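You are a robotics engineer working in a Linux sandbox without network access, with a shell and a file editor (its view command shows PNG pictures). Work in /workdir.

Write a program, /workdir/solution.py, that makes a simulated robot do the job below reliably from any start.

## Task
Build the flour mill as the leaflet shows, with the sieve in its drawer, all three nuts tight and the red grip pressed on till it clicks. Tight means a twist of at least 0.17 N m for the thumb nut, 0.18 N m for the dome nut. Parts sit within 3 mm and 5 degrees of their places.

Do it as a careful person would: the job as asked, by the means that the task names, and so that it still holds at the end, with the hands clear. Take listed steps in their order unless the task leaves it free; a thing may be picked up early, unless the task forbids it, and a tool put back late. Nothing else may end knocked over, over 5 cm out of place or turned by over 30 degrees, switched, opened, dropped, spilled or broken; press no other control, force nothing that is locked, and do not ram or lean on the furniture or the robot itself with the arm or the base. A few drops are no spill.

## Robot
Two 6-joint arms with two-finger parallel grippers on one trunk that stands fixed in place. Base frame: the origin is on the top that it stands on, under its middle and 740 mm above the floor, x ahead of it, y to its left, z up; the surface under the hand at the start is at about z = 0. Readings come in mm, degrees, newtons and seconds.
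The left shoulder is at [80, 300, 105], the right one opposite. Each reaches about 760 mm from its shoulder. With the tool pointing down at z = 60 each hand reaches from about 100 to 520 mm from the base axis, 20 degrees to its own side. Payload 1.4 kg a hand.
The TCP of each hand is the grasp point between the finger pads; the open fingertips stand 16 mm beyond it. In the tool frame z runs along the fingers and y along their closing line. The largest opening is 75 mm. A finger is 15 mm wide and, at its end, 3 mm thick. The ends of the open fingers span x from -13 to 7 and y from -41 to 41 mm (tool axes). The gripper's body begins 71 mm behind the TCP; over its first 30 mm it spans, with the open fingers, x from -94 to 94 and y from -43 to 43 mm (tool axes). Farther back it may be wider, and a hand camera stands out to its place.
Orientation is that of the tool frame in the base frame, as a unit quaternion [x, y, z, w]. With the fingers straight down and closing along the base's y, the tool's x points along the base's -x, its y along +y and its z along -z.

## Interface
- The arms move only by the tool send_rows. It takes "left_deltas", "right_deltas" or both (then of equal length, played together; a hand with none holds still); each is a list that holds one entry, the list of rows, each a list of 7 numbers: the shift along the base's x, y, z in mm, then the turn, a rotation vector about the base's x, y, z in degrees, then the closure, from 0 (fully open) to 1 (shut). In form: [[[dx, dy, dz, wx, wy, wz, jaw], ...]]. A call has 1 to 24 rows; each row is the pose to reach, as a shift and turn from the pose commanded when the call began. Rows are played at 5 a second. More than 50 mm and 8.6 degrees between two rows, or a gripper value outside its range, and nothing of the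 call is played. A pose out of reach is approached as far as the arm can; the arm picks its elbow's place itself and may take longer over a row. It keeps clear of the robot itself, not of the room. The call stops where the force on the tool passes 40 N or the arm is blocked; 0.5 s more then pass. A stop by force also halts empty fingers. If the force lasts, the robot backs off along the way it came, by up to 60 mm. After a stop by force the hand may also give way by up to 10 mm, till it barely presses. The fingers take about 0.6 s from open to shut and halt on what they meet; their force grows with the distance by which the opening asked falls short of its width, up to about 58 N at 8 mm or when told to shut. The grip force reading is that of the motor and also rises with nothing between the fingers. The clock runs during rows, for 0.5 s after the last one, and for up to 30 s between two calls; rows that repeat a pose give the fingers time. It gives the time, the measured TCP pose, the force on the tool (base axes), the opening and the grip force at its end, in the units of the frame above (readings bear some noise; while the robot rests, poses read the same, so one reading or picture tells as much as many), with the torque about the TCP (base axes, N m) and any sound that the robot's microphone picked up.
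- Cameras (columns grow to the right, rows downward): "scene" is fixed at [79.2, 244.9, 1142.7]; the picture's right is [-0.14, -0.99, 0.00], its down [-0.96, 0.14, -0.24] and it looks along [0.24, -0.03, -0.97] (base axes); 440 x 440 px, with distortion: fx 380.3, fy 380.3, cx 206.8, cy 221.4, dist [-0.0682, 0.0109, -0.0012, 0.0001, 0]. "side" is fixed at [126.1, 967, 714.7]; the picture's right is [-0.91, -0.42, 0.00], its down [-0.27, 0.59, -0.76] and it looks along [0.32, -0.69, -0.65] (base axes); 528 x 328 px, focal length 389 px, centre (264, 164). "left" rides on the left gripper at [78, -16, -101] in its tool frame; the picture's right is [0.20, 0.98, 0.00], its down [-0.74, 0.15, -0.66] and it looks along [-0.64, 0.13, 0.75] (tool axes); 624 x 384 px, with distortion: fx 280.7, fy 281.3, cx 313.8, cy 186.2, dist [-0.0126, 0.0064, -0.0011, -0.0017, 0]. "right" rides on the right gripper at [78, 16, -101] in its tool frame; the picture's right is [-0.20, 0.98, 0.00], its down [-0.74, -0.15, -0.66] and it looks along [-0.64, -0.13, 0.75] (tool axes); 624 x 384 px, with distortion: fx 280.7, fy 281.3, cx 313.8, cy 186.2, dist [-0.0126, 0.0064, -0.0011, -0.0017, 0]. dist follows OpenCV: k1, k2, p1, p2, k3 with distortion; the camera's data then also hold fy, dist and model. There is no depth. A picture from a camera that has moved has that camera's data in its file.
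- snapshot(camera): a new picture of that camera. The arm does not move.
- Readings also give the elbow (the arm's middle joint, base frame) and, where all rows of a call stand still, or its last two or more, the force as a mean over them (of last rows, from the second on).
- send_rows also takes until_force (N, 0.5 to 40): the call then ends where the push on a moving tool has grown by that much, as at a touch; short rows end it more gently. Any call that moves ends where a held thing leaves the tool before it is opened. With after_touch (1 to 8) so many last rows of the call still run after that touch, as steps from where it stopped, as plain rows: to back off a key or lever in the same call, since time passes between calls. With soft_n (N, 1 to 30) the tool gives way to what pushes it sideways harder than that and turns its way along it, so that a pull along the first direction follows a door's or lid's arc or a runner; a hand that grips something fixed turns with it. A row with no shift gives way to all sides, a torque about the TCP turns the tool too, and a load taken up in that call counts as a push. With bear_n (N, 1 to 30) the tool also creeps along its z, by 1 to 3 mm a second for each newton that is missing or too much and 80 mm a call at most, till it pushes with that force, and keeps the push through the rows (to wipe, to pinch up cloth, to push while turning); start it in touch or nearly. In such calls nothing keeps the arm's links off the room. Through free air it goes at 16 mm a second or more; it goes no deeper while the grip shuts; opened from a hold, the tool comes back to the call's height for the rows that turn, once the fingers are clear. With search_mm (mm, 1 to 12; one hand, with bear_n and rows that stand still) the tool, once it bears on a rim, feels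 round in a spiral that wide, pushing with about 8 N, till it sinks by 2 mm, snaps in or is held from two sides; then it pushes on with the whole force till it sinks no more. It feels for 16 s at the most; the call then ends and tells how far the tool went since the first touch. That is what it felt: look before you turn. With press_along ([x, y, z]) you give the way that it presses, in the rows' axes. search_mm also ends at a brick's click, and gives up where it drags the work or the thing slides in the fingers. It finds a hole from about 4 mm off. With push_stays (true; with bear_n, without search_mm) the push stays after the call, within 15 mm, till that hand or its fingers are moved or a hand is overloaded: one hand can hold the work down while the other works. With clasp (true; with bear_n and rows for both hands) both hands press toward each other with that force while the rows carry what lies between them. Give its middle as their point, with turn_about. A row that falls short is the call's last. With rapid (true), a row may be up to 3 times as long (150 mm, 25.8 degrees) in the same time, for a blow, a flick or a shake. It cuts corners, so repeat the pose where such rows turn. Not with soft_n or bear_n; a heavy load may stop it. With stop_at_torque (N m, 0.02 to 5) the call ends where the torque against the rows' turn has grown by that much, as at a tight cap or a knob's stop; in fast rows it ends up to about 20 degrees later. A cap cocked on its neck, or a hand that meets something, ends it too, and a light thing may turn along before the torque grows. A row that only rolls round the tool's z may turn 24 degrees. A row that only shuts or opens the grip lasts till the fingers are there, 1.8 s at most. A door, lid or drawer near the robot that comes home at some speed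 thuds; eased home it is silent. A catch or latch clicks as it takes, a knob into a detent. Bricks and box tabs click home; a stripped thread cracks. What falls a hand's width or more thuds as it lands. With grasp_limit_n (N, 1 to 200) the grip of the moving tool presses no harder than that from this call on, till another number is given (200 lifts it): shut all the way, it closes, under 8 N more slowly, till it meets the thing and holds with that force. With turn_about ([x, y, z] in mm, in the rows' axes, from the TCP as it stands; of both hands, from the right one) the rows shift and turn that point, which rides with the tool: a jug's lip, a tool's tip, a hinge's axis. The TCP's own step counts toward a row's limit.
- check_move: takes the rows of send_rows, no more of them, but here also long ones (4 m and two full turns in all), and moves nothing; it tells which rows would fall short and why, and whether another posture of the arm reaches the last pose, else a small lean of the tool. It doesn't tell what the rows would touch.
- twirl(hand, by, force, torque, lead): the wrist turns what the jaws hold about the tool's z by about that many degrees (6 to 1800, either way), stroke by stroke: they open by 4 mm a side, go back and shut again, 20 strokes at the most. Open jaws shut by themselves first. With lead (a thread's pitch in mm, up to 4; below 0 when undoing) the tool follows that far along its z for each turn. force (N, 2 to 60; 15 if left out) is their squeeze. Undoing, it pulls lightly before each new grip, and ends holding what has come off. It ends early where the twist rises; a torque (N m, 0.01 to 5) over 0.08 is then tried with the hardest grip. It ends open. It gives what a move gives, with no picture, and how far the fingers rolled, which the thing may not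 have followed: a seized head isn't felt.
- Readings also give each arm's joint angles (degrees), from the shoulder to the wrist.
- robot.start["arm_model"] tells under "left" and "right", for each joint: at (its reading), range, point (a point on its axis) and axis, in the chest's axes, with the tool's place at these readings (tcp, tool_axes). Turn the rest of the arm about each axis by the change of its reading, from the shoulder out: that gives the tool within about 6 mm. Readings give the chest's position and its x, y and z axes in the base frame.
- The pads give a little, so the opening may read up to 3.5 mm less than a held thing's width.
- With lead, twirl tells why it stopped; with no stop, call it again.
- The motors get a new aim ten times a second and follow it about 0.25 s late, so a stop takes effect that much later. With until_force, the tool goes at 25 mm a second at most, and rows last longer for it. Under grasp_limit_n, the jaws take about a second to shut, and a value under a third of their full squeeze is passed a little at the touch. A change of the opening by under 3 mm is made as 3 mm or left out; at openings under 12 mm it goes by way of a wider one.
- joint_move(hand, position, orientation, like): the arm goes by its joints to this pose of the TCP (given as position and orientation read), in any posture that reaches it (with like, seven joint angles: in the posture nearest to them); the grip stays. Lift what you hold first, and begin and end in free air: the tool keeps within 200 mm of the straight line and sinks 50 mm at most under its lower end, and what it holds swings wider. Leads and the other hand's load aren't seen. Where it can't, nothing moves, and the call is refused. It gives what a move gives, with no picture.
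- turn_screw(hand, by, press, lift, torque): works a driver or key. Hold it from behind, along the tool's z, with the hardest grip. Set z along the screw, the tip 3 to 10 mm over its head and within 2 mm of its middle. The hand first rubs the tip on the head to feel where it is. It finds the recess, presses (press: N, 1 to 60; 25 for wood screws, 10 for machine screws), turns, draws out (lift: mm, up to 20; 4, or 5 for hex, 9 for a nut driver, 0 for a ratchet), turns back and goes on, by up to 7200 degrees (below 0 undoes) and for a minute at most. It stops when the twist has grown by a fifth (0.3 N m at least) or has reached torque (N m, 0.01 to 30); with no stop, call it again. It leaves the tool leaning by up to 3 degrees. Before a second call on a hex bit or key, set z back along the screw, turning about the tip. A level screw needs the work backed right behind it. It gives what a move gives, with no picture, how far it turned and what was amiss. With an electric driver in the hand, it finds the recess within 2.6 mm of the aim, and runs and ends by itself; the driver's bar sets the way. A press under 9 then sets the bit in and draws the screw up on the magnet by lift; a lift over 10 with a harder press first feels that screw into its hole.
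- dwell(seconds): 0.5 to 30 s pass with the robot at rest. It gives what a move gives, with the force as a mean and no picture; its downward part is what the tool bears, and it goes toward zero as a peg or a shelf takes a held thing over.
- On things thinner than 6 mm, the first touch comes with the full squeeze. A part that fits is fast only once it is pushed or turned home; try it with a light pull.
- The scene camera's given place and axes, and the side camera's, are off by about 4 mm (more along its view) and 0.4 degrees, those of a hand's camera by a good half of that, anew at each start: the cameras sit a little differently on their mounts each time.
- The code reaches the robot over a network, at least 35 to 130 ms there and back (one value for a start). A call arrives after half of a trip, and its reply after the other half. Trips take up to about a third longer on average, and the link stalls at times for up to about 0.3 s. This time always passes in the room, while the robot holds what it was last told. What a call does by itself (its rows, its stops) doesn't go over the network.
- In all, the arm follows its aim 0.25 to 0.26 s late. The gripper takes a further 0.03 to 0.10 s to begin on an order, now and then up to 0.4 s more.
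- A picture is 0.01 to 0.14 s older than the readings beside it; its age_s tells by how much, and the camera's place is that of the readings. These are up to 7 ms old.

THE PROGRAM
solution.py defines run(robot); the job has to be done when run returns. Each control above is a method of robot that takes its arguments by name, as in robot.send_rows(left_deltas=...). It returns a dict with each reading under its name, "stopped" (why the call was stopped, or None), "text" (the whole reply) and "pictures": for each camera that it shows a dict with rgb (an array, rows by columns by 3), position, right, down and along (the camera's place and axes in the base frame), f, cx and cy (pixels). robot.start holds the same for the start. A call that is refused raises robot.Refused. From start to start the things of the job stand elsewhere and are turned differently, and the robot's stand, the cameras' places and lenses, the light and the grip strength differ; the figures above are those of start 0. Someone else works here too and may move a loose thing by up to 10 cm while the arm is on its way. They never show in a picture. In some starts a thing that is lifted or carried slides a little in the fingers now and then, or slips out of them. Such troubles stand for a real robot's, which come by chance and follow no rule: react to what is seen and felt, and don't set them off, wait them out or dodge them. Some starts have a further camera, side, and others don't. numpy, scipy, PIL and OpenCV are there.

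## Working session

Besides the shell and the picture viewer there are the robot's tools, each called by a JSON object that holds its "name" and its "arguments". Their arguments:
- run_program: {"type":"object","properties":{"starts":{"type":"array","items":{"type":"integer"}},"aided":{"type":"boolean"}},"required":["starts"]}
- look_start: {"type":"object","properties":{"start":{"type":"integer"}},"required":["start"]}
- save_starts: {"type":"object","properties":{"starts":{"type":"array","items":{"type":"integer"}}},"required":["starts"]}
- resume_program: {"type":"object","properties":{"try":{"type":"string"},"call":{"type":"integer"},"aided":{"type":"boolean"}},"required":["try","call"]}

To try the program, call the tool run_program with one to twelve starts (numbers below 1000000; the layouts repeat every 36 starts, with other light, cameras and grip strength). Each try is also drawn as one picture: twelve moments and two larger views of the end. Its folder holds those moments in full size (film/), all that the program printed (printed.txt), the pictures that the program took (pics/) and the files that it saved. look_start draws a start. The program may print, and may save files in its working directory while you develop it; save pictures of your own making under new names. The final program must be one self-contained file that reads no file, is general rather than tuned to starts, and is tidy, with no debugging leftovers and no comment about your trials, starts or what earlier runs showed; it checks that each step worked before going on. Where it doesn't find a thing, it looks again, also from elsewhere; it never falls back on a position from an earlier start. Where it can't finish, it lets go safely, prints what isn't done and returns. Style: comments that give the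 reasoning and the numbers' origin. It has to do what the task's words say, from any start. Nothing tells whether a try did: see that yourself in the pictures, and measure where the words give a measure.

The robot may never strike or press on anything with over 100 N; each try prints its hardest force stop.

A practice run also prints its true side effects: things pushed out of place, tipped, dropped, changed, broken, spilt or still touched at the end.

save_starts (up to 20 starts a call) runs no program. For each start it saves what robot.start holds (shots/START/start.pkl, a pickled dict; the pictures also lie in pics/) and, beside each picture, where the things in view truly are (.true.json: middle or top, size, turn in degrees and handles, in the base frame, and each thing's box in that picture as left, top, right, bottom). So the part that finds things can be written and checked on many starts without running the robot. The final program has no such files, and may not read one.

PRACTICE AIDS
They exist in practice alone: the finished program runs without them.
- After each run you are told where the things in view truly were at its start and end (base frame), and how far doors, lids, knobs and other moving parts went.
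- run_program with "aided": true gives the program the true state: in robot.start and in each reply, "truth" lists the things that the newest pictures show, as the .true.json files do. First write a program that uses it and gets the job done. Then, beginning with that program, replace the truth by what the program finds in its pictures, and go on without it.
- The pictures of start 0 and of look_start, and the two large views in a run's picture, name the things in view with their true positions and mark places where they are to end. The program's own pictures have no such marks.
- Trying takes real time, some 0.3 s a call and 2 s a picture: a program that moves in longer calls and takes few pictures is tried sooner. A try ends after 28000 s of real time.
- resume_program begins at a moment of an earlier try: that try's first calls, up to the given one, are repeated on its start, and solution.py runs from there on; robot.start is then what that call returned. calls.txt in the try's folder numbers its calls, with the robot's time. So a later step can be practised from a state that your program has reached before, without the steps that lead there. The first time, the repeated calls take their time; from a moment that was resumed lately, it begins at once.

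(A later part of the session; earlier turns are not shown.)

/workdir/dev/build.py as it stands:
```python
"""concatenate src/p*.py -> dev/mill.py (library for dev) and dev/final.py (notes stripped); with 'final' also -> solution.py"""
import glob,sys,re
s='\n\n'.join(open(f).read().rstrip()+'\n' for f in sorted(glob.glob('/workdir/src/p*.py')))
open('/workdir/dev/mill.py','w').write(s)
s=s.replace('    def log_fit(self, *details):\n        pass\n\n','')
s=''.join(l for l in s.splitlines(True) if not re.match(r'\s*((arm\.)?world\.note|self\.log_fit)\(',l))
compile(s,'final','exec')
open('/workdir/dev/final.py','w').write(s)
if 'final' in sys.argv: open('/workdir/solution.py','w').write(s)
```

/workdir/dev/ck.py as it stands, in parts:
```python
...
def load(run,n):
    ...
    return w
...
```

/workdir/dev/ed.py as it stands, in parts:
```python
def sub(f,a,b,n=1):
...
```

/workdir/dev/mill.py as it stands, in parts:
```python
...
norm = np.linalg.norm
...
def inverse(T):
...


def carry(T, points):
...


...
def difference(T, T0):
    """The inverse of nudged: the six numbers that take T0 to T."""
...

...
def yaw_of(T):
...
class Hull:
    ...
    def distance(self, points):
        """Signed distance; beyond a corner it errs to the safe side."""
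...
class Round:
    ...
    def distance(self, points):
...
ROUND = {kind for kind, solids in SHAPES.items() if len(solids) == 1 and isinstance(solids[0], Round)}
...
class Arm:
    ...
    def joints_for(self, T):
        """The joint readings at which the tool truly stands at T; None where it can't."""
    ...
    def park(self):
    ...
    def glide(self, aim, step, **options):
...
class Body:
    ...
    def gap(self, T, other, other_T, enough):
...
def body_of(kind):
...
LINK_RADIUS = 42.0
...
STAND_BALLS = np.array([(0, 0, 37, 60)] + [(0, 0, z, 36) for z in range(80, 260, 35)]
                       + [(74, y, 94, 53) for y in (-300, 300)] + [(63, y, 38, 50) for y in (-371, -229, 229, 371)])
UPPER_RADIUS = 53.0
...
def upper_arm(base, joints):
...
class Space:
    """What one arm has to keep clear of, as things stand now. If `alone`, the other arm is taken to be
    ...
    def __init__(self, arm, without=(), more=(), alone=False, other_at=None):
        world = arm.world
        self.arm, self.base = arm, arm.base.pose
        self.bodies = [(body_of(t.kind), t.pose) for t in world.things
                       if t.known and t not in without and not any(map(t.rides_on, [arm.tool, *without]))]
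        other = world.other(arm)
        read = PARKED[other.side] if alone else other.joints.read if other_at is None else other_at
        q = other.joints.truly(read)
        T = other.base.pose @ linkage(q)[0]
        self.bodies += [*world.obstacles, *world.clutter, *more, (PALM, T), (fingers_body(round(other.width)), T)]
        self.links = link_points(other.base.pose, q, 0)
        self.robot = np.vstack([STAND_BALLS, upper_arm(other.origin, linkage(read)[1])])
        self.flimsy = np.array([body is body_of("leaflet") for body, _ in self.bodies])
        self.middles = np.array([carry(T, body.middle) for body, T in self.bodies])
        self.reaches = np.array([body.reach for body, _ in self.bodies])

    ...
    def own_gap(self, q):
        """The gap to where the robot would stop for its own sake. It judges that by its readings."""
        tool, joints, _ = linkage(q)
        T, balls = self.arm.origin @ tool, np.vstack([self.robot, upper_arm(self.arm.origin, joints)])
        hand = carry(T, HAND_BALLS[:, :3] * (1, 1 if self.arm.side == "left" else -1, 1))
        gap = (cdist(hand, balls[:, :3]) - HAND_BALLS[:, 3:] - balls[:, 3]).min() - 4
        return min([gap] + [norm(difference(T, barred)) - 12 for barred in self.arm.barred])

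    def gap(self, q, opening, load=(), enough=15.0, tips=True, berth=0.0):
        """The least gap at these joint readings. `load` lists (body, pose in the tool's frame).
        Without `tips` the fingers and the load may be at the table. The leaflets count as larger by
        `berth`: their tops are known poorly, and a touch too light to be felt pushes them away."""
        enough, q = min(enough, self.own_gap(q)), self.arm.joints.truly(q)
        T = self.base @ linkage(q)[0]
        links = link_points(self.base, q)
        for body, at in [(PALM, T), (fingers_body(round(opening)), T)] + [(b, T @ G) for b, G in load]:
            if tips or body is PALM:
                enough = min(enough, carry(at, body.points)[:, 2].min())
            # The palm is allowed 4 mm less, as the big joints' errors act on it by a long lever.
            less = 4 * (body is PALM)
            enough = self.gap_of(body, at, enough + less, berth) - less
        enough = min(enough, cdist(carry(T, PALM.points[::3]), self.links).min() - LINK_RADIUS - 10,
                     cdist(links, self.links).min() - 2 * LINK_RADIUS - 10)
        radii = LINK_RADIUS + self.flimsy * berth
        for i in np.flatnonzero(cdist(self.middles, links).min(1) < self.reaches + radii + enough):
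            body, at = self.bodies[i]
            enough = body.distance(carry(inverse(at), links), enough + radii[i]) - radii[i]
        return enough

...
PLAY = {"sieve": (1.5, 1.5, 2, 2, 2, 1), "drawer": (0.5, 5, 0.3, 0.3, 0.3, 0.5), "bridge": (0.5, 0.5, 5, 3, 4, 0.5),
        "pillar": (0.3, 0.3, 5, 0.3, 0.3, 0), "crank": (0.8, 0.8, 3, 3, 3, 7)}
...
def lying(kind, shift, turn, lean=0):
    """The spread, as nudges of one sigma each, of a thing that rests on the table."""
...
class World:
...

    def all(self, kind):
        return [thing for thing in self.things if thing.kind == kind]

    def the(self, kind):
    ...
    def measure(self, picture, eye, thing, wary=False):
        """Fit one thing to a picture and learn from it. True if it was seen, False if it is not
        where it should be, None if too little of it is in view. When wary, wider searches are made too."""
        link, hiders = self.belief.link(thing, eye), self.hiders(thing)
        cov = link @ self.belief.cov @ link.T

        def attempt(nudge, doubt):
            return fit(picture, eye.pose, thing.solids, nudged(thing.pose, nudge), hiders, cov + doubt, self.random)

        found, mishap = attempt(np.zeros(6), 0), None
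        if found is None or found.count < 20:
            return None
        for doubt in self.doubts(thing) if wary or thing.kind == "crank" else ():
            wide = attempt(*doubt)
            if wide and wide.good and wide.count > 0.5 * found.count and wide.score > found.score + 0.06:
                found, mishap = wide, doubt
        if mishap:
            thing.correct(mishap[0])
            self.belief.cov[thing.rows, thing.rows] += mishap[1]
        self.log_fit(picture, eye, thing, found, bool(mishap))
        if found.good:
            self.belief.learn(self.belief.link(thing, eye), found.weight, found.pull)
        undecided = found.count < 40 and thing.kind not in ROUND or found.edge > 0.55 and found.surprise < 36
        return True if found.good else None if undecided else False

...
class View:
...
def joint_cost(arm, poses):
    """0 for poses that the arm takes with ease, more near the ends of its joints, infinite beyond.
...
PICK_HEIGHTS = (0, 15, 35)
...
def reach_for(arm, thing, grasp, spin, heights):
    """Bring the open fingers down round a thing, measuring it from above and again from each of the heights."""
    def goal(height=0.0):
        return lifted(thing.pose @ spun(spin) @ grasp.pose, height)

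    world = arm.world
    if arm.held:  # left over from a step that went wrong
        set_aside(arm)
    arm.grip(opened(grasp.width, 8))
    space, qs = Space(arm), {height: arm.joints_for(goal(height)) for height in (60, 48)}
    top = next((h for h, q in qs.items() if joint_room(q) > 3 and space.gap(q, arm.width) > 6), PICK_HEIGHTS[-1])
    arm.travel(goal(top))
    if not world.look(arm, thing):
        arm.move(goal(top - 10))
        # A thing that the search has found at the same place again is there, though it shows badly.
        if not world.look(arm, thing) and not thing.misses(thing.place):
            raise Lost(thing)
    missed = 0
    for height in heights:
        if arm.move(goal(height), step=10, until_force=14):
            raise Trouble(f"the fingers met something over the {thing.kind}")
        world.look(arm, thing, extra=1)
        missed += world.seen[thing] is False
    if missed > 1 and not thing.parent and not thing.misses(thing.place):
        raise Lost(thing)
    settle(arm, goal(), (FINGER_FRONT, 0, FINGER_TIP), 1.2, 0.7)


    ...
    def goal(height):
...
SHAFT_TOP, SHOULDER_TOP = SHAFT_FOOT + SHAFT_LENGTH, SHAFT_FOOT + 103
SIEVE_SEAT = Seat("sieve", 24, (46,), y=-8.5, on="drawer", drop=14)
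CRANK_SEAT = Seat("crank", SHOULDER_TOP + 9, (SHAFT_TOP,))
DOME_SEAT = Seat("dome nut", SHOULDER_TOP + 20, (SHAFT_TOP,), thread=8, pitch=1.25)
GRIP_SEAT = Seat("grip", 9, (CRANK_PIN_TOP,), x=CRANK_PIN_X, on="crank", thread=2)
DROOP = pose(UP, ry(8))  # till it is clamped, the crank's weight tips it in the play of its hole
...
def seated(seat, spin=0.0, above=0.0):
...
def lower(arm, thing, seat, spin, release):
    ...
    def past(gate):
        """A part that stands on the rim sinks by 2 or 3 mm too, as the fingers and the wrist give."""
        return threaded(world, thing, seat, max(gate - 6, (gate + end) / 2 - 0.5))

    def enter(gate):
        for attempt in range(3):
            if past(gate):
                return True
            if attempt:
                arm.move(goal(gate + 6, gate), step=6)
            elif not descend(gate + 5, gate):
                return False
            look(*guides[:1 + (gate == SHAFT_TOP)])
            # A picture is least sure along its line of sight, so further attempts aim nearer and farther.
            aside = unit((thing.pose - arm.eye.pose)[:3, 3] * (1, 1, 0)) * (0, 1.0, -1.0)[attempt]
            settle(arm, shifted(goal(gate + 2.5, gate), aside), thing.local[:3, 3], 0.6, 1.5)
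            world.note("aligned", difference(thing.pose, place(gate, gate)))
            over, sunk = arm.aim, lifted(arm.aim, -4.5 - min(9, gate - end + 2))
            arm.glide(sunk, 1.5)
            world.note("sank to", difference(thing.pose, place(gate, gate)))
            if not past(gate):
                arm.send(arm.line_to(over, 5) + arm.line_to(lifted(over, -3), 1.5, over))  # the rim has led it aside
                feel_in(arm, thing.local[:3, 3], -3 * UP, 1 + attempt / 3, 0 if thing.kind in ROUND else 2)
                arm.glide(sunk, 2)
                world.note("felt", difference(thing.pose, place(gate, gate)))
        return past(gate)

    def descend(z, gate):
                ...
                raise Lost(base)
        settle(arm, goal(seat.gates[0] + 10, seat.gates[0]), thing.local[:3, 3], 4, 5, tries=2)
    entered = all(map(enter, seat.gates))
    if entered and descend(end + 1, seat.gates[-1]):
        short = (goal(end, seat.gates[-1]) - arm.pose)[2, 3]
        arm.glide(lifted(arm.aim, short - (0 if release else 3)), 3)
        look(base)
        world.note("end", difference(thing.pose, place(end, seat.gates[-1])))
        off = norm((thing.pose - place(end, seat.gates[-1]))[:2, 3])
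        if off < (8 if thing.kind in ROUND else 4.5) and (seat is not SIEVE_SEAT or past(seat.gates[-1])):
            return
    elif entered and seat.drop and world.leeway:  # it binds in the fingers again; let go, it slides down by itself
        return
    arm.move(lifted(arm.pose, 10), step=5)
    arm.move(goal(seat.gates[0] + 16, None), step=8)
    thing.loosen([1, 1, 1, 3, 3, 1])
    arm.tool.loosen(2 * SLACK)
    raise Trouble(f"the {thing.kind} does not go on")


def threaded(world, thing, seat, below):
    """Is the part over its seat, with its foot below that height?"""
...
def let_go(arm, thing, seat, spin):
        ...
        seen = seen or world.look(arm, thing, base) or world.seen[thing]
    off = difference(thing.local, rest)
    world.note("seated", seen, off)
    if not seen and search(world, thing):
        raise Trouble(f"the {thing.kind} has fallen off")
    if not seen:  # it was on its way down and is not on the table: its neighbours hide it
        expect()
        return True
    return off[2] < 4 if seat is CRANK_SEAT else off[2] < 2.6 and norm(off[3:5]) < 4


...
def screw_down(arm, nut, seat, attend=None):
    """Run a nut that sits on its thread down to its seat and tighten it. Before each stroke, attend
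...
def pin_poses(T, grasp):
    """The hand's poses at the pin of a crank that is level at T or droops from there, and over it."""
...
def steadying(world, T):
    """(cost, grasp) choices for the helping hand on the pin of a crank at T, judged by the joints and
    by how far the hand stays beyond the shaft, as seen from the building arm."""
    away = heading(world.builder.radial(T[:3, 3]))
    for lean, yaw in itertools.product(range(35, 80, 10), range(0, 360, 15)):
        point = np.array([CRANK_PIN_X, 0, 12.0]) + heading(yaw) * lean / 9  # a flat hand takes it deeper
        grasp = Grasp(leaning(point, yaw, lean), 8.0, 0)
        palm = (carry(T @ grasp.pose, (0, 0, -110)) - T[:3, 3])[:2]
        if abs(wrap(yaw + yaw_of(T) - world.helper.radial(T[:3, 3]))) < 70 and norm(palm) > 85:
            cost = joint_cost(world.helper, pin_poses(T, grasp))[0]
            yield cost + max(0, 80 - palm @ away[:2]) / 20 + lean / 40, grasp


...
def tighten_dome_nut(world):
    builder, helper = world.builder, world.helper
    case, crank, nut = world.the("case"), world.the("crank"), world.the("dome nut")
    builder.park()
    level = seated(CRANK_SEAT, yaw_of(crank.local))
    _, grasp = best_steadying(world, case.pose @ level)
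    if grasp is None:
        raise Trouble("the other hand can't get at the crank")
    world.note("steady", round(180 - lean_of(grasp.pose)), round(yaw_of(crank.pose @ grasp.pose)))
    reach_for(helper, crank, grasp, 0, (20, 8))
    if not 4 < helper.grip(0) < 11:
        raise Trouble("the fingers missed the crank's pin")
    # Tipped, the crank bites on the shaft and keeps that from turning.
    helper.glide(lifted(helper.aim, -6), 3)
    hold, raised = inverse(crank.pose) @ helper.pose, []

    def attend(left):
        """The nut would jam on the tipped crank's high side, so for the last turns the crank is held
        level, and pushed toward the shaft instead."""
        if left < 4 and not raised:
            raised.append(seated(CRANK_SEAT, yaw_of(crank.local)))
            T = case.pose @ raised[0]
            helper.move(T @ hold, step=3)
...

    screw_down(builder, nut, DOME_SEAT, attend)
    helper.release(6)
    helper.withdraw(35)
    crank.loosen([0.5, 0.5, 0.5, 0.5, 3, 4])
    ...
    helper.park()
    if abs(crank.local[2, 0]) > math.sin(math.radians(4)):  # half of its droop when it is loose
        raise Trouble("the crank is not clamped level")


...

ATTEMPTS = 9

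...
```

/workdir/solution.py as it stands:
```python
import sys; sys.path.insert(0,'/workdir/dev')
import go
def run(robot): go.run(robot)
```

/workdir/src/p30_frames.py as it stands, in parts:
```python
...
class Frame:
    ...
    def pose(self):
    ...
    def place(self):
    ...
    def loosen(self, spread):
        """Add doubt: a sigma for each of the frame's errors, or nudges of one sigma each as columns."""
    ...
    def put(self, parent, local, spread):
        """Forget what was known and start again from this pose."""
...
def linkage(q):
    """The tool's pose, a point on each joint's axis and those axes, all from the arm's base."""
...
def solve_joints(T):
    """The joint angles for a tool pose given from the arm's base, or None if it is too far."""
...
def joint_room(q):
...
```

```bash
cd /workdir; export PYTHONPATH=$PYTHONPATH:/workdir/tmp:/workdir/dev:/workdir/src OMP_NUM_THREADS=1; cat > tmp/elb.py <<'E'
from ck import *
import glob,re,os
w=load('056_start120',1); arm=w.arms['left']
def q_of(f):
    d=pickle.load(open(f,'rb'))
    T=pose(d['position'],np.column_stack([d['right'],d['down'],d['along']]))
    q=solve_joints(inverse(arm.origin)@T@inverse(arm.mount))
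    return q
for run,ns in [('049_start24',(234,236)),('056_start120',(34,37,39)),('054_start3',(130,133,134)),('051_start3',(114,117)),('044_start4',(154,157))]:
    for n in ns:
        f=f'runs/{run}/raw/{n:04d}_left.pkl'
        if not os.path.exists(f): print(run,n,'none'); continue
        q=q_of(f); T,p,a=linkage(q); print(run,n,q,'elbow',carry(arm.origin,p[2]),'wrist',carry(arm.origin,p[3]),'tcp',(arm.origin@T)[:3,3])
# all static poses: lowest joint 2
rows=[]
for run in sorted(glob.glob('runs/05*'))+sorted(glob.glob('runs/04[3-9]*')):
    for f in glob.glob(run+'/raw/*_left.pkl'):
        q=q_of(f)
        if q is not None and q[1]<-24: rows.append((round(q[1]),round(q[0]),run[5:],os.path.basename(f)[:4],carry(arm.origin,linkage(q)[1][2])))
for r in sorted(rows,key=lambda r:r[0])[:45]: print(r)
print(len(rows))
E
python tmp/elb.py; sed -n 1,60p src/p30_frames.py
```

```text
049_start24 234 [-83.6 -39.7 148.6  25.9  17.7  17.5] elbow [ 43.4 447.7 308.1] wrist [ 71.4 198.1 285.6] tcp [124.6  65.1  89.1]
049_start24 236 [-83.6 -37.6 156.2  15.6  17.8  17.6] elbow [ 44.3 440.4 314. ] wrist [ 71.4 198.  249.6] tcp [125.   62.6  54.9]
056_start120 34 [  6.5  16.1 102.5  48.5   3.4   8.5] elbow [152.6 310.6 358.6] wrist [394.9 338.2 294.1] tcp [405.8 343.   50. ]
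056_start120 37 [-25.9 -34.  135.8  67.4 -11.9 -45. ] elbow [-54.8 355.7 323.9] wrist [172.  245.7 332.5] tcp [184.  235.5  87.9]
056_start120 39 [ -8.2 -17.6 127.3  65.4 -13.  -63.5] elbow [  0.9 308.6 356.7] wrist [249.2 272.6 330.3] tcp [250.3 273.5  84.6]
054_start3 130 [ -8.2 -16.4 129.2  66.8   1.1 105.6] elbow [  6.2 307.8 358.3] wrist [252.7 272.2 318.5] tcp [260.5 231.5  77.5]
054_start3 133 [-68.2  11.3  99.5  67.2   1.  -10.8] elbow [ 86.7 233.4 363.9] wrist [179.8   1.  332.9] tcp [177.1  37.7  91.4]
054_start3 134 none
051_start3 114 [ -7.5 -16.2 129.3  66.5   0.8 105. ] elbow [  6.8 307.  358.5] wrist [253.5 274.5 317.5] tcp [261.3 233.1  76.7]
051_start3 117 [-64.3  11.5  99.7  66.7   1.  -11.7] elbow [ 91.6 234.4 363.7] wrist [200.2   9.1 330.8] tcp [195.8  45.2  89.3]
044_start4 154 [-16.6  -8.  120.5  67.3  -6.7 -50.2] elbow [ 43.8 304.8 366.4] wrist [282.8 233.7 328.2] tcp [260.9 254.9  85. ]
044_start4 157 [ 12.4   2.  110.4  64.9  -0.2  23.6] elbow [ 88.3 306.2 368.8] wrist [331.9 359.6 331.1] tcp [307.7 335.6  89.3]
(-49, 0, '048_start17', '0215', array([-119.9,  299.9,  277.4]))
(-49, 0, '048_start17', '0211', array([-119.6,  300.9,  277.8]))
(-47, 17, '049_start20', '0210', array([-106.1,  250.2,  284.7]))
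(-47, 17, '049_start20', '0208', array([-105.9,  250.7,  285. ]))
(-47, 17, '049_start20', '0217', array([-104.1,  250.1,  286.7]))
(-46, 17, '049_start20', '0212', array([-102.6,  250.7,  288.4]))
(-45, -99, '056_start113', '0204', array([ 86. , 464.4, 291.9]))
(-45, -100, '056_start113', '0202', array([ 87.9, 463. , 293. ]))
(-45, 0, '048_start17', '0202', array([-107.8,  300.2,  290.5]))
(-45, 17, '049_start20', '0215', array([-100.1,  250.4,  290.8]))
(-44, 48, '051_start32', '1510', array([-48.6, 179. , 295.7]))
(-44, -99, '056_start113', '0206', array([ 85.6, 460.5, 295.8]))
(-44, -99, '056_start113', '0211', array([ 86.3, 461.2, 295. ]))
(-43, -100, '056_start113', '0209', array([ 87.2, 458.6, 297.3]))
(-43, 0, '048_start17', '0199', array([-100.9,  300. ,  297.3]))
(-42, -48, '056_start119', '0242', array([-44.9, 414.6, 302.3]))
(-42, -42, '056_start120', '0275', array([-54.6, 404.9, 302.3]))
(-42, 72, '048_start16', '0048', array([ 12.1, 152.2, 302.3]))
(-41, -20, '056_start118', '0218', array([-83. , 352.2, 305.1]))
(-41, -47, '056_start119', '0251', array([-43.2, 412.1, 304.9]))
(-41, -47, '056_start119', '0244', array([-44.1, 413.3, 303.7]))
(-40, -47, '056_start119', '0246', array([-41.6, 410.5, 306.9]))
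(-40, -43, '056_start120', '0284', array([-49.7, 402.6, 306.8]))
(-40, -84, '049_start24', '0234', array([ 43.4, 447.7, 308.1]))
(-39, -126, '051_start35', '0201', array([145.8, 417.7, 310.5]))
(-39, -127, '051_start35', '0192', array([148.6, 418.3, 308.8]))
(-39, -126, '051_start35', '0194', array([145.9, 417.2, 310.8]))
(-39, -126, '054_start35', '0196', array([144.6, 418.1, 310.9]))
(-39, -127, '054_start35', '0186', array([148. , 418.3, 309.1]))
(-39, -126, '054_start35', '0188', array([145.6, 418. , 310.4]))
(-39, 65, '054_start72', '0072', array([ -0.7, 168.7, 311.4]))
(-39, 66, '054_start72', '0074', array([  1.6, 167.4, 311.2]))
(-39, -20, '056_start118', '0220', array([-76.8, 350.4, 310.5]))
(-39, -21, '056_start118', '0229', array([-76.4, 353.4, 309.9]))
(-39, -47, '056_start119', '0249', array([-39.7, 407.9, 309.6]))
(-39, -43, '056_start120', '0277', array([-47. , 399.7, 310.1]))
(-38, 67, '054_start72', '0082', array([  2.7, 168. , 312. ]))
(-38, 67, '054_start72', '0076', array([  3.5, 167.2, 311.6]))
(-38, 67, '054_start72', '0084', array([  2.7, 168.1, 312. ]))
(-38, -43, '056_start120', '0279', array([-42.9, 396.4, 314.2]))
(-38, -3, '049_start23', '0710', array([-83.4, 307.6, 312.2]))
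(-38, -84, '049_start24', '0236', array([ 44.3, 440.4, 314. ]))
(-37, -13, '051_start26', '0650', array([-73.6, 331.3, 317.1]))
(-37, -126, '051_start35', '0196', array([141.4, 413.3, 315.4]))
(-37, -126, '051_start35', '0199', array([142. , 411.9, 316. ]))
455
# ----------------------------------------------------------------------------
# What is where. The arms' readings are off by degrees, so the arms' errors,
# the cameras' mounts and the things' poses are all estimated together, as a
# tree of frames with one covariance (an extended Kalman filter).
# ----------------------------------------------------------------------------


class Belief:
    def __init__(self):
        self.cov = np.zeros((0, 0))
        self.frames = []

    def add(self, frame, spread):
        n = len(self.cov)
        self.cov = block_diag(self.cov, np.diag(np.square(spread, dtype=float)))
        self.frames.append(frame)
        return slice(n, len(self.cov))

    def link(self, frame, other):
        """How all the errors move `frame` against `other`, in the frame's own axes."""
        return adjoint(inverse(frame.pose)) @ (frame.motion() - other.motion())

    def learn(self, link, weight, pull):
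        """Take in a measurement of link @ errors, given as its information matrix and vector."""
        shared = self.cov @ link.T
        gain = shared @ np.linalg.inv(np.eye(len(link)) + weight @ link @ shared)
        self.cov -= gain @ weight @ shared.T
        self.cov = (self.cov + self.cov.T) / 2
        step = gain @ pull
        for frame in self.frames:
            frame.correct(step[frame.rows])


class Frame:
    """A pose that is fixed to its parent frame (None: the table) and known only roughly."""

    def __init__(self, belief, parent, local, spread):
        self.belief, self.parent, self.local = belief, parent, local
        self.rows = belief.add(self, spread)

    @property
    def pose(self):
        return self.parent.pose @ self.local if self.parent else self.local

    @property
    def place(self):
        return self.pose[:3, 3]

    def rides_on(self, frame):
        return self.parent is not None and (self.parent is frame or self.parent.rides_on(frame))

    def motion(self):
        """How all the errors move this frame (6 rows, as from `adjoint`)."""
        motion = self.parent.motion() if self.parent else np.zeros((6, len(self.belief.cov)))
        motion[:, self.rows] = self.own_motion()
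        return motion

    def own_motion(self):
        return adjoint(self.pose)
```

```bash
cd /workdir; export PYTHONPATH=$PYTHONPATH:/workdir/tmp:/workdir/dev:/workdir/src OMP_NUM_THREADS=1; cat > tmp/elb2.py <<'E'
from ck import *
import glob,re,os
w=load('056_start120',1); arm=w.arms['left']
def q_of(f):
    d=pickle.load(open(f,'rb'))
    T=pose(d['position'],np.column_stack([d['right'],d['down'],d['along']]))
    return solve_joints(inverse(arm.origin)@T@inverse(arm.mount))
def fits(run):
    out=[]
    with open(f'runs/{run}/fits.pkl','rb') as f:
        while True:
            try: out.append(pickle.load(f))
            except EOFError: return out
for run,a,b,kind in [('056_start120',34,37,'sieve'),('054_start3',130,133,'drawer'),('051_start3',114,117,'drawer'),('044_start4',154,157,'drawer')]:
    F=[f for f in fits(run) if f['n']==a and f['kind']==kind][0]
    G=inverse(F['hands'][0][1])@F['T']
    q0,q1=q_of(f'runs/{run}/raw/{a:04d}_left.pkl'),q_of(f'runs/{run}/raw/{b:04d}_left.pkl')
    res=[]
    for t in np.linspace(0,1,11):
        q=q0+t*(q1-q0); T,j,_=linkage(q); P=carry(arm.origin@T@G,body_of(kind).points)
        up=upper_arm(arm.origin,j)
        res.append((round((cdist(P,up[:,:3])-up[:,3]).min()),round((cdist(P,STAND_BALLS[:,:3])-STAND_BALLS[:,3]).min())))
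    print(run,res)
E
python tmp/elb2.py; grep -n "COUNTER" -r old/src_1900 | head -3
```

```text
056_start120 [(232, 236), (207, 212), (183, 188), (158, 163), (131, 132), (104, 101), (77, 72), (51, 45), (26, 22), (5, 4), (-10, -10)]
054_start3 [(21, 23), (25, 28), (35, 19), (37, 15), (33, 25), (44, 46), (68, 70), (101, 89), (130, 94), (141, 103), (155, 99)]
051_start3 [(21, 24), (26, 29), (36, 21), (37, 17), (34, 28), (45, 50), (70, 75), (104, 92), (131, 98), (142, 107), (156, 118)]
044_start4 [(20, 24), (32, 26), (49, 35), (66, 49), (81, 68), (91, 90), (94, 99), (99, 105), (106, 111), (115, 120), (126, 130)]
old/src_1900/p60_world.py:19:COUNTER = box(-300, 15, 0, 500, 0, 450, "room")
old/src_1900/p60_world.py:81:        self.obstacles.append((Body([COUNTER], 14.0), self.table_end))
```

```bash
cd /workdir; export PYTHONPATH=$PYTHONPATH:/workdir/tmp:/workdir/dev:/workdir/src OMP_NUM_THREADS=1; cp -r src old/src_2015; grep -n "attempt" src/*.py | grep -v "def attempt\|attempt(\*\|attempt(np" | cut -c1-170; grep -n "shunned" src/*.py | cut -c1-170; grep -n "own_gap" src/*.py dev/*.py | grep -v "mill.py\|final.py" | cut -c1-170; sed -n 60,179p src/p30_frames.py | grep -n "def \|class "; cat tmp/ed.py 2>/dev/null || cat dev/ed.py
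```

```text
src/p60_world.py:87:        self.attempt = 0  # how often the present step has failed
src/p60_world.py:94:        return min(self.attempt, 3)
src/p70_handle.py:133:    for attempt in range(tries):
src/p70_handle.py:138:        landed = attempt > 1 and -2 < miss[2] < 0  # the fingertips may be on the table already
src/p70_handle.py:142:        arm.push(goal if askew > 1.0 else shifted(arm.pose, miss * (1.0 if attempt < 3 else 0.7)))
src/p75_fetch.py:171:    if arm and world.attempt % 3 == 2 and thing.kind not in TALL:  # the fault may lie in how it is held
src/p80_fit.py:113:        for attempt in range(3):
src/p80_fit.py:116:            if attempt:
src/p80_fit.py:121:            # A picture is least sure along its line of sight, so further attempts aim nearer and farther.
src/p80_fit.py:122:            aside = unit((thing.pose - arm.eye.pose)[:3, 3] * (1, 1, 0)) * (0, 1.0, -1.0)[attempt]
src/p80_fit.py:130:                feel_in(arm, thing.local[:3, 3], -3 * UP, 1 + attempt / 3, 0 if thing.kind in ROUND else 2)
src/p80_fit.py:220:    if threaded(world, thing, seat, seat.gates[0]):  # an earlier attempt has left it part way down
src/p80_fit.py:250:    if world.attempt in (4, 7) and not threaded(world, sieve, SIEVE_SEAT, SIEVE_SEAT.gates[0] + 8):
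src/p82_drawer.py:55:    for attempt in range(4):
src/p82_drawer.py:64:            feel_in(arm, back, case.pose[:3, 1], 1 + attempt / 3)
src/p95_run.py:52:    for attempt in range(ATTEMPTS):
src/p95_run.py:53:        world.attempt = attempt
src/p95_run.py:57:            if attempt == ATTEMPTS - 1:
src/p60_world.py:88:        self.shunned = []  # poses of the tool at which taking a thing has failed
src/p70_handle.py:123:        choices.append((cost + 10 * sum(norm(difference(tool, bad)) < 25 for bad in world.shunned), (spin, qs)))
src/p70_handle.py:186:    arm.world.shunned.append(thing.pose @ spun(spin) @ grasp.pose)
src/p70_handle.py:189:    arm.world.shunned.pop()
src/p55_clear.py:96:    def own_gap(self, q):
src/p55_clear.py:108:        enough, q = min(enough, self.own_gap(q)), self.arm.joints.truly(q)
dev/ck.py:22:    out+=[(round(space.own_gap(q0),1),'palm','own'),(round(cdist(hand,space.links).min()-LINK_RADIUS-10,1),'palm','otherarm'),(round(cdist(links,space.links)
2:    def correct(self, step):
6:    def loosen(self, spread):
11:    def put(self, parent, local, spread):
17:    def hand_to(self, parent):
27:class Thing(Frame):
28:    def __init__(self, belief, kind):
34:    def misses(self, place):
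48:def linkage(q):
63:def solve_joints(T):
81:def joint_room(q):
85:def gravity_torques(q):
96:class Joints(Frame):
99:    def __init__(self, belief, base):
106:    def truly(self, read):
109:    def set(self, read):
113:    def own_motion(self):
117:    def correct(self, step):
def sub(f,a,b,n=1):
    f=f if '/' in f else __import__('glob').glob(f'/workdir/src/{f}*.py')[0]
    s=open(f).read(); assert s.count(a)>=1,(f,a); open(f,'w').write(s.replace(a,b) if n==0 else s.replace(a,b,n))
```

```bash
cd /workdir; export PYTHONPATH=$PYTHONPATH:/workdir/tmp:/workdir/dev:/workdir/src OMP_NUM_THREADS=1; cat > tmp/e1.py <<'E'
from ed import sub
# 7 load against own upper arm
sub('p55','''        radii = LINK_RADIUS + self.flimsy * berth
''','''        for body, at in load:  # the robot keeps its hand off its upper arm, but not what the hand holds
            upper = carry(inverse(T @ at), links[:12])
            enough = body.distance(upper, enough + UPPER_RADIUS) - UPPER_RADIUS
        radii = LINK_RADIUS + self.flimsy * berth
''')
# 5
sub('p55','barred)) - 12 for','barred)) - 16 for')
sub('p95','ATTEMPTS = 9','ATTEMPTS = 14')
sub('p80','world.attempt in (4, 7) and','world.attempt in (4, 7, 10) and')
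sub('p70','''    world = arm.world
    if arm.held:  # left over''','''    def roomy(height):
        q = arm.joints_for(goal(height))
        return joint_room(q) > 3 and space.gap(q, arm.width) > 6 and space.own_gap(q) > 14

    world = arm.world
    if arm.held:  # left over''')
sub('p70','''    space, qs = Space(arm), {height: arm.joints_for(goal(height)) for height in (60, 48)}
    top = next((h for h, q in qs.items() if joint_room(q) > 3 and space.gap(q, arm.width) > 6), PICK_HEIGHTS[-1])
''','''    space = Space(arm)
    top = max(itertools.takewhile(roomy, (48, 60)), default=PICK_HEIGHTS[-1])
''')
# 4 shunning
sub('p70','cost + 10 * sum(norm(difference(tool, bad)) < 25 for bad in world.shunned), (spin','cost + world.dislike(tool), (spin')
sub('p60','''    def all(self, kind):''','''    def dislike(self, tool):
        """The extra cost of a grasp that is like some that have failed."""
        return 10 * sum(norm(difference(tool, bad)) < 25 for bad in self.shunned)

    def all(self, kind):''')
sub('p87','''            cost = joint_cost(world.helper, pin_poses(T, grasp))[0]
''','''            cost = joint_cost(world.helper, pin_poses(T, grasp))[0] + world.dislike(T @ grasp.pose)
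''')
sub('p87','''    builder.park()
    level = seated(CRANK_SEAT, yaw_of(crank.local))
''','''    builder.park()
    helper.park()
    level = seated(CRANK_SEAT, yaw_of(crank.local))
    crank.put(case, level @ DROOP, [1.5, 1.5, 0.7, 2, 3, 6])
''')
sub('p87','''    reach_for(helper, crank, grasp, 0, (20, 8))
''','''    world.shunned.append(case.pose @ level @ grasp.pose)
    reach_for(helper, crank, grasp, 0, (20, 8))
''')
sub('p87','''        if left < 4 and not raised:''','''        if (left < 5 or nut.turns >= 2.4) and not raised:''')
sub('p87','''    screw_down(builder, nut, DOME_SEAT, attend)
''','''    screw_down(builder, nut, DOME_SEAT, attend)
    world.shunned.pop()
''')
sub('p87','''    if abs(crank.local[2, 0]) > math.sin(math.radians(4)):  # half of its droop when it is loose
''','''    if abs(crank.local[2, 0]) > math.sin(math.radians(2.8 + world.attempt / 2)):  # a third of its loose droop
''')
# 1
sub('p80','SHOULDER_TOP + 20, (SHAFT_TOP,), thread=8','SHOULDER_TOP + 21.2, (SHAFT_TOP,), thread=8')
# 2
sub('p80','''    return off[2] < 4 if seat is CRANK_SEAT else off[2] < 2.6 and norm(off[3:5]) < 4
''','''    tilt = 4 if body_of(thing.kind).reach > 30 else 8  # a picture tells little of a small part's tilt
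    return off[2] < 4 if seat is CRANK_SEAT else off[2] < 2.6 and norm(off[3:5]) < tilt
''')
# 3
sub('p60','''        found, mishap = attempt(np.zeros(6), 0), None
''','''        def better(wide, lead):
            return wide and wide.good and wide.count > 0.5 * found.count and wide.score > found.score + lead

        found, mishap = attempt(np.zeros(6), 0), None
''')
sub('p60','''            if wide and wide.good and wide.count > 0.5 * found.count and wide.score > found.score + 0.06:
                found, mishap = wide, doubt
''','''            if better(wide, 0.06):
                found, mishap = wide, doubt
        if thing.kind == "crank" and thing.parent is self.the("case") and found.edge < 0.6:  # it may have swung round
            swings = [(np.r_[0, 0, 0, turn * thing.local[2, :3]], np.diag(np.square(PLAY["crank"])))
                      for turn in (14, -14, 28, -28, 42, -42)]
            fits = [(wide, swing) for swing in swings if better(wide := attempt(*swing), 0.2)]
            found, mishap = max(fits, key=lambda item: item[0].score, default=(found, mishap))
''')
# 6
sub('p80','''        return threaded(world, thing, seat, max(gate - 6, (gate + end) / 2 - 0.5))
''','''        lenience = world.leeway / 2 * (seat is SIEVE_SEAT)
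        return threaded(world, thing, seat, max(gate - 6, (gate + end) / 2 - 0.5) + lenience)
''')
sub('p80','''                arm.glide(sunk, 2)
''','''                arm.glide(sunk, 2)
                if seat is SIEVE_SEAT:  # the light drawer gets dragged along
                    base.loosen(lying("drawer", 3, 2))
''')
sub('p80','''        off = norm((thing.pose - place(end, seat.gates[-1]))[:2, 3])
        if off < (8 if thing.kind in ROUND else 4.5) and (seat is not SIEVE_SEAT or past(seat.gates[-1])):
            return
''','''        gate = seat.gates[-1]
        centred = norm((thing.pose - place(end, gate))[:2, 3]) < (8 if thing.kind in ROUND else 4.5)
        if (centred and past(gate) or threaded(world, thing, seat, gate - 6)) if seat is SIEVE_SEAT else centred:
            return
''')
E
python tmp/e1.py; sed -n 64,78p src/p30_frames.py; grep -n "DOME_SEAT" src/*.py | cut -c1-160; python dev/build.py; python dev/lint.py; (timeout 300 python dev/fake.py 11 > tmp/f1.txt 2>&1 &  timeout 300 python dev/fake.py 8 > tmp/f2.txt 2>&1; wait); tail -5 tmp/f1.txt tmp/f2.txt
```

```text
    def loosen(self, spread):
        """Add doubt: a sigma for each of the frame's errors, or nudges of one sigma each as columns."""
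        nudges = np.diag(spread) if np.ndim(spread) == 1 else spread
        self.belief.cov[self.rows, self.rows] += nudges @ nudges.T

    def put(self, parent, local, spread):
        """Forget what was known and start again from this pose."""
        self.parent, self.local = parent, local
        self.belief.cov[self.rows, :] = self.belief.cov[:, self.rows] = 0
        self.loosen(spread)

    def hand_to(self, parent):
        """From now on ride with another frame; what is known about the pose is kept."""
        T, cov = self.pose, self.belief.cov
src/p80_fit.py:13:DOME_SEAT = Seat("dome nut", SHOULDER_TOP + 21.2, (SHAFT_TOP,), thread=8, pitch=1.25)
src/p80_fit.py:27:    CRANK_SEAT, DOME_SEAT, GRIP_SEAT,
src/p87_crank.py:29:    nut = T[:3, 3] + UP * (DOME_SEAT.z - CRANK_SEAT.z + NUT_HOLD + 4)
src/p87_crank.py:87:    screw_down(builder, nut, DOME_SEAT, attend)
src/p95_run.py:23:    yield "the dome nut", part(fit_part, thing=world.the("dome nut"), seat=DOME_SEAT)
unused local edges eye
undefined set()
3231 lines
tail: option used in invalid context -- 5
```

```bash
cd /workdir; export PYTHONPATH=$PYTHONPATH:/workdir/tmp:/workdir/dev:/workdir/src OMP_NUM_THREADS=1; for f in tmp/f1.txt tmp/f2.txt; do tail -n 6 $f | cut -c1-300; done; cat dev/build.py
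```

```text
11 OK cpu 84 sim 947 calls 549 pics 209 relays ['ring/l', 'bridge/l'] sites ['9.7:[317.8 158. ]-90>[333.8 158. ]-72'] 3 hard [('bridge', inf, 'l')] ['the drawer 29', 'the bridge 8'] 
8 OK cpu 57 sim 978 calls 555 pics 208 relays ['thumb nut/r'] sites ['5.8:[416.9  48.3]-100>[400.9  64.3]-80'] 2 hard [('hopper', 3.2, 'r'), ('thumb nut', inf, 'l'), ('crank', 11.0, 'l')] ['the thumb nut 8', 'the crank 11'] 
"""concatenate src/p*.py -> dev/mill.py (library for dev) and dev/final.py (notes stripped); with 'final' also -> solution.py"""
import glob,sys,re
s='\n\n'.join(open(f).read().rstrip()+'\n' for f in sorted(glob.glob('/workdir/src/p*.py')))
open('/workdir/dev/mill.py','w').write(s)
s=s.replace('    def log_fit(self, *details):\n        pass\n\n','')
s=''.join(l for l in s.splitlines(True) if not re.match(r'\s*((arm\.)?world\.note|self\.log_fit)\(',l))
compile(s,'final','exec')
open('/workdir/dev/final.py','w').write(s)
if 'final' in sys.argv: open('/workdir/solution.py','w').write(s)
```

```bash
cd /workdir; export PYTHONPATH=$PYTHONPATH:/workdir/tmp:/workdir/dev:/workdir/src OMP_NUM_THREADS=1; python dev/build.py final; grep -n "note(" solution.py | cut -c1-120; grep -n "open(\|pickle\|truth" solution.py; cat src/p00_head.py; python -m pyflakes solution.py 2>/dev/null | head
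```

```text
910:    def note(self, read):
1379:                arm.note(read_pose(reply, side))
1404:            arm.note(picture.reported @ inverse(arm.mount))  # given to more digits than the reading
1539:            arm.note(read)
1543:            arm.note(read)
"""Builds the flour mill of the leaflet."""

import collections
import contextlib
import functools
import itertools
import math

import cv2
import numpy as np
from scipy.linalg import block_diag
from scipy.ndimage import binary_fill_holes
from scipy.spatial import ConvexHull
from scipy.spatial.distance import cdist
from scipy.spatial.transform import Rotation
```

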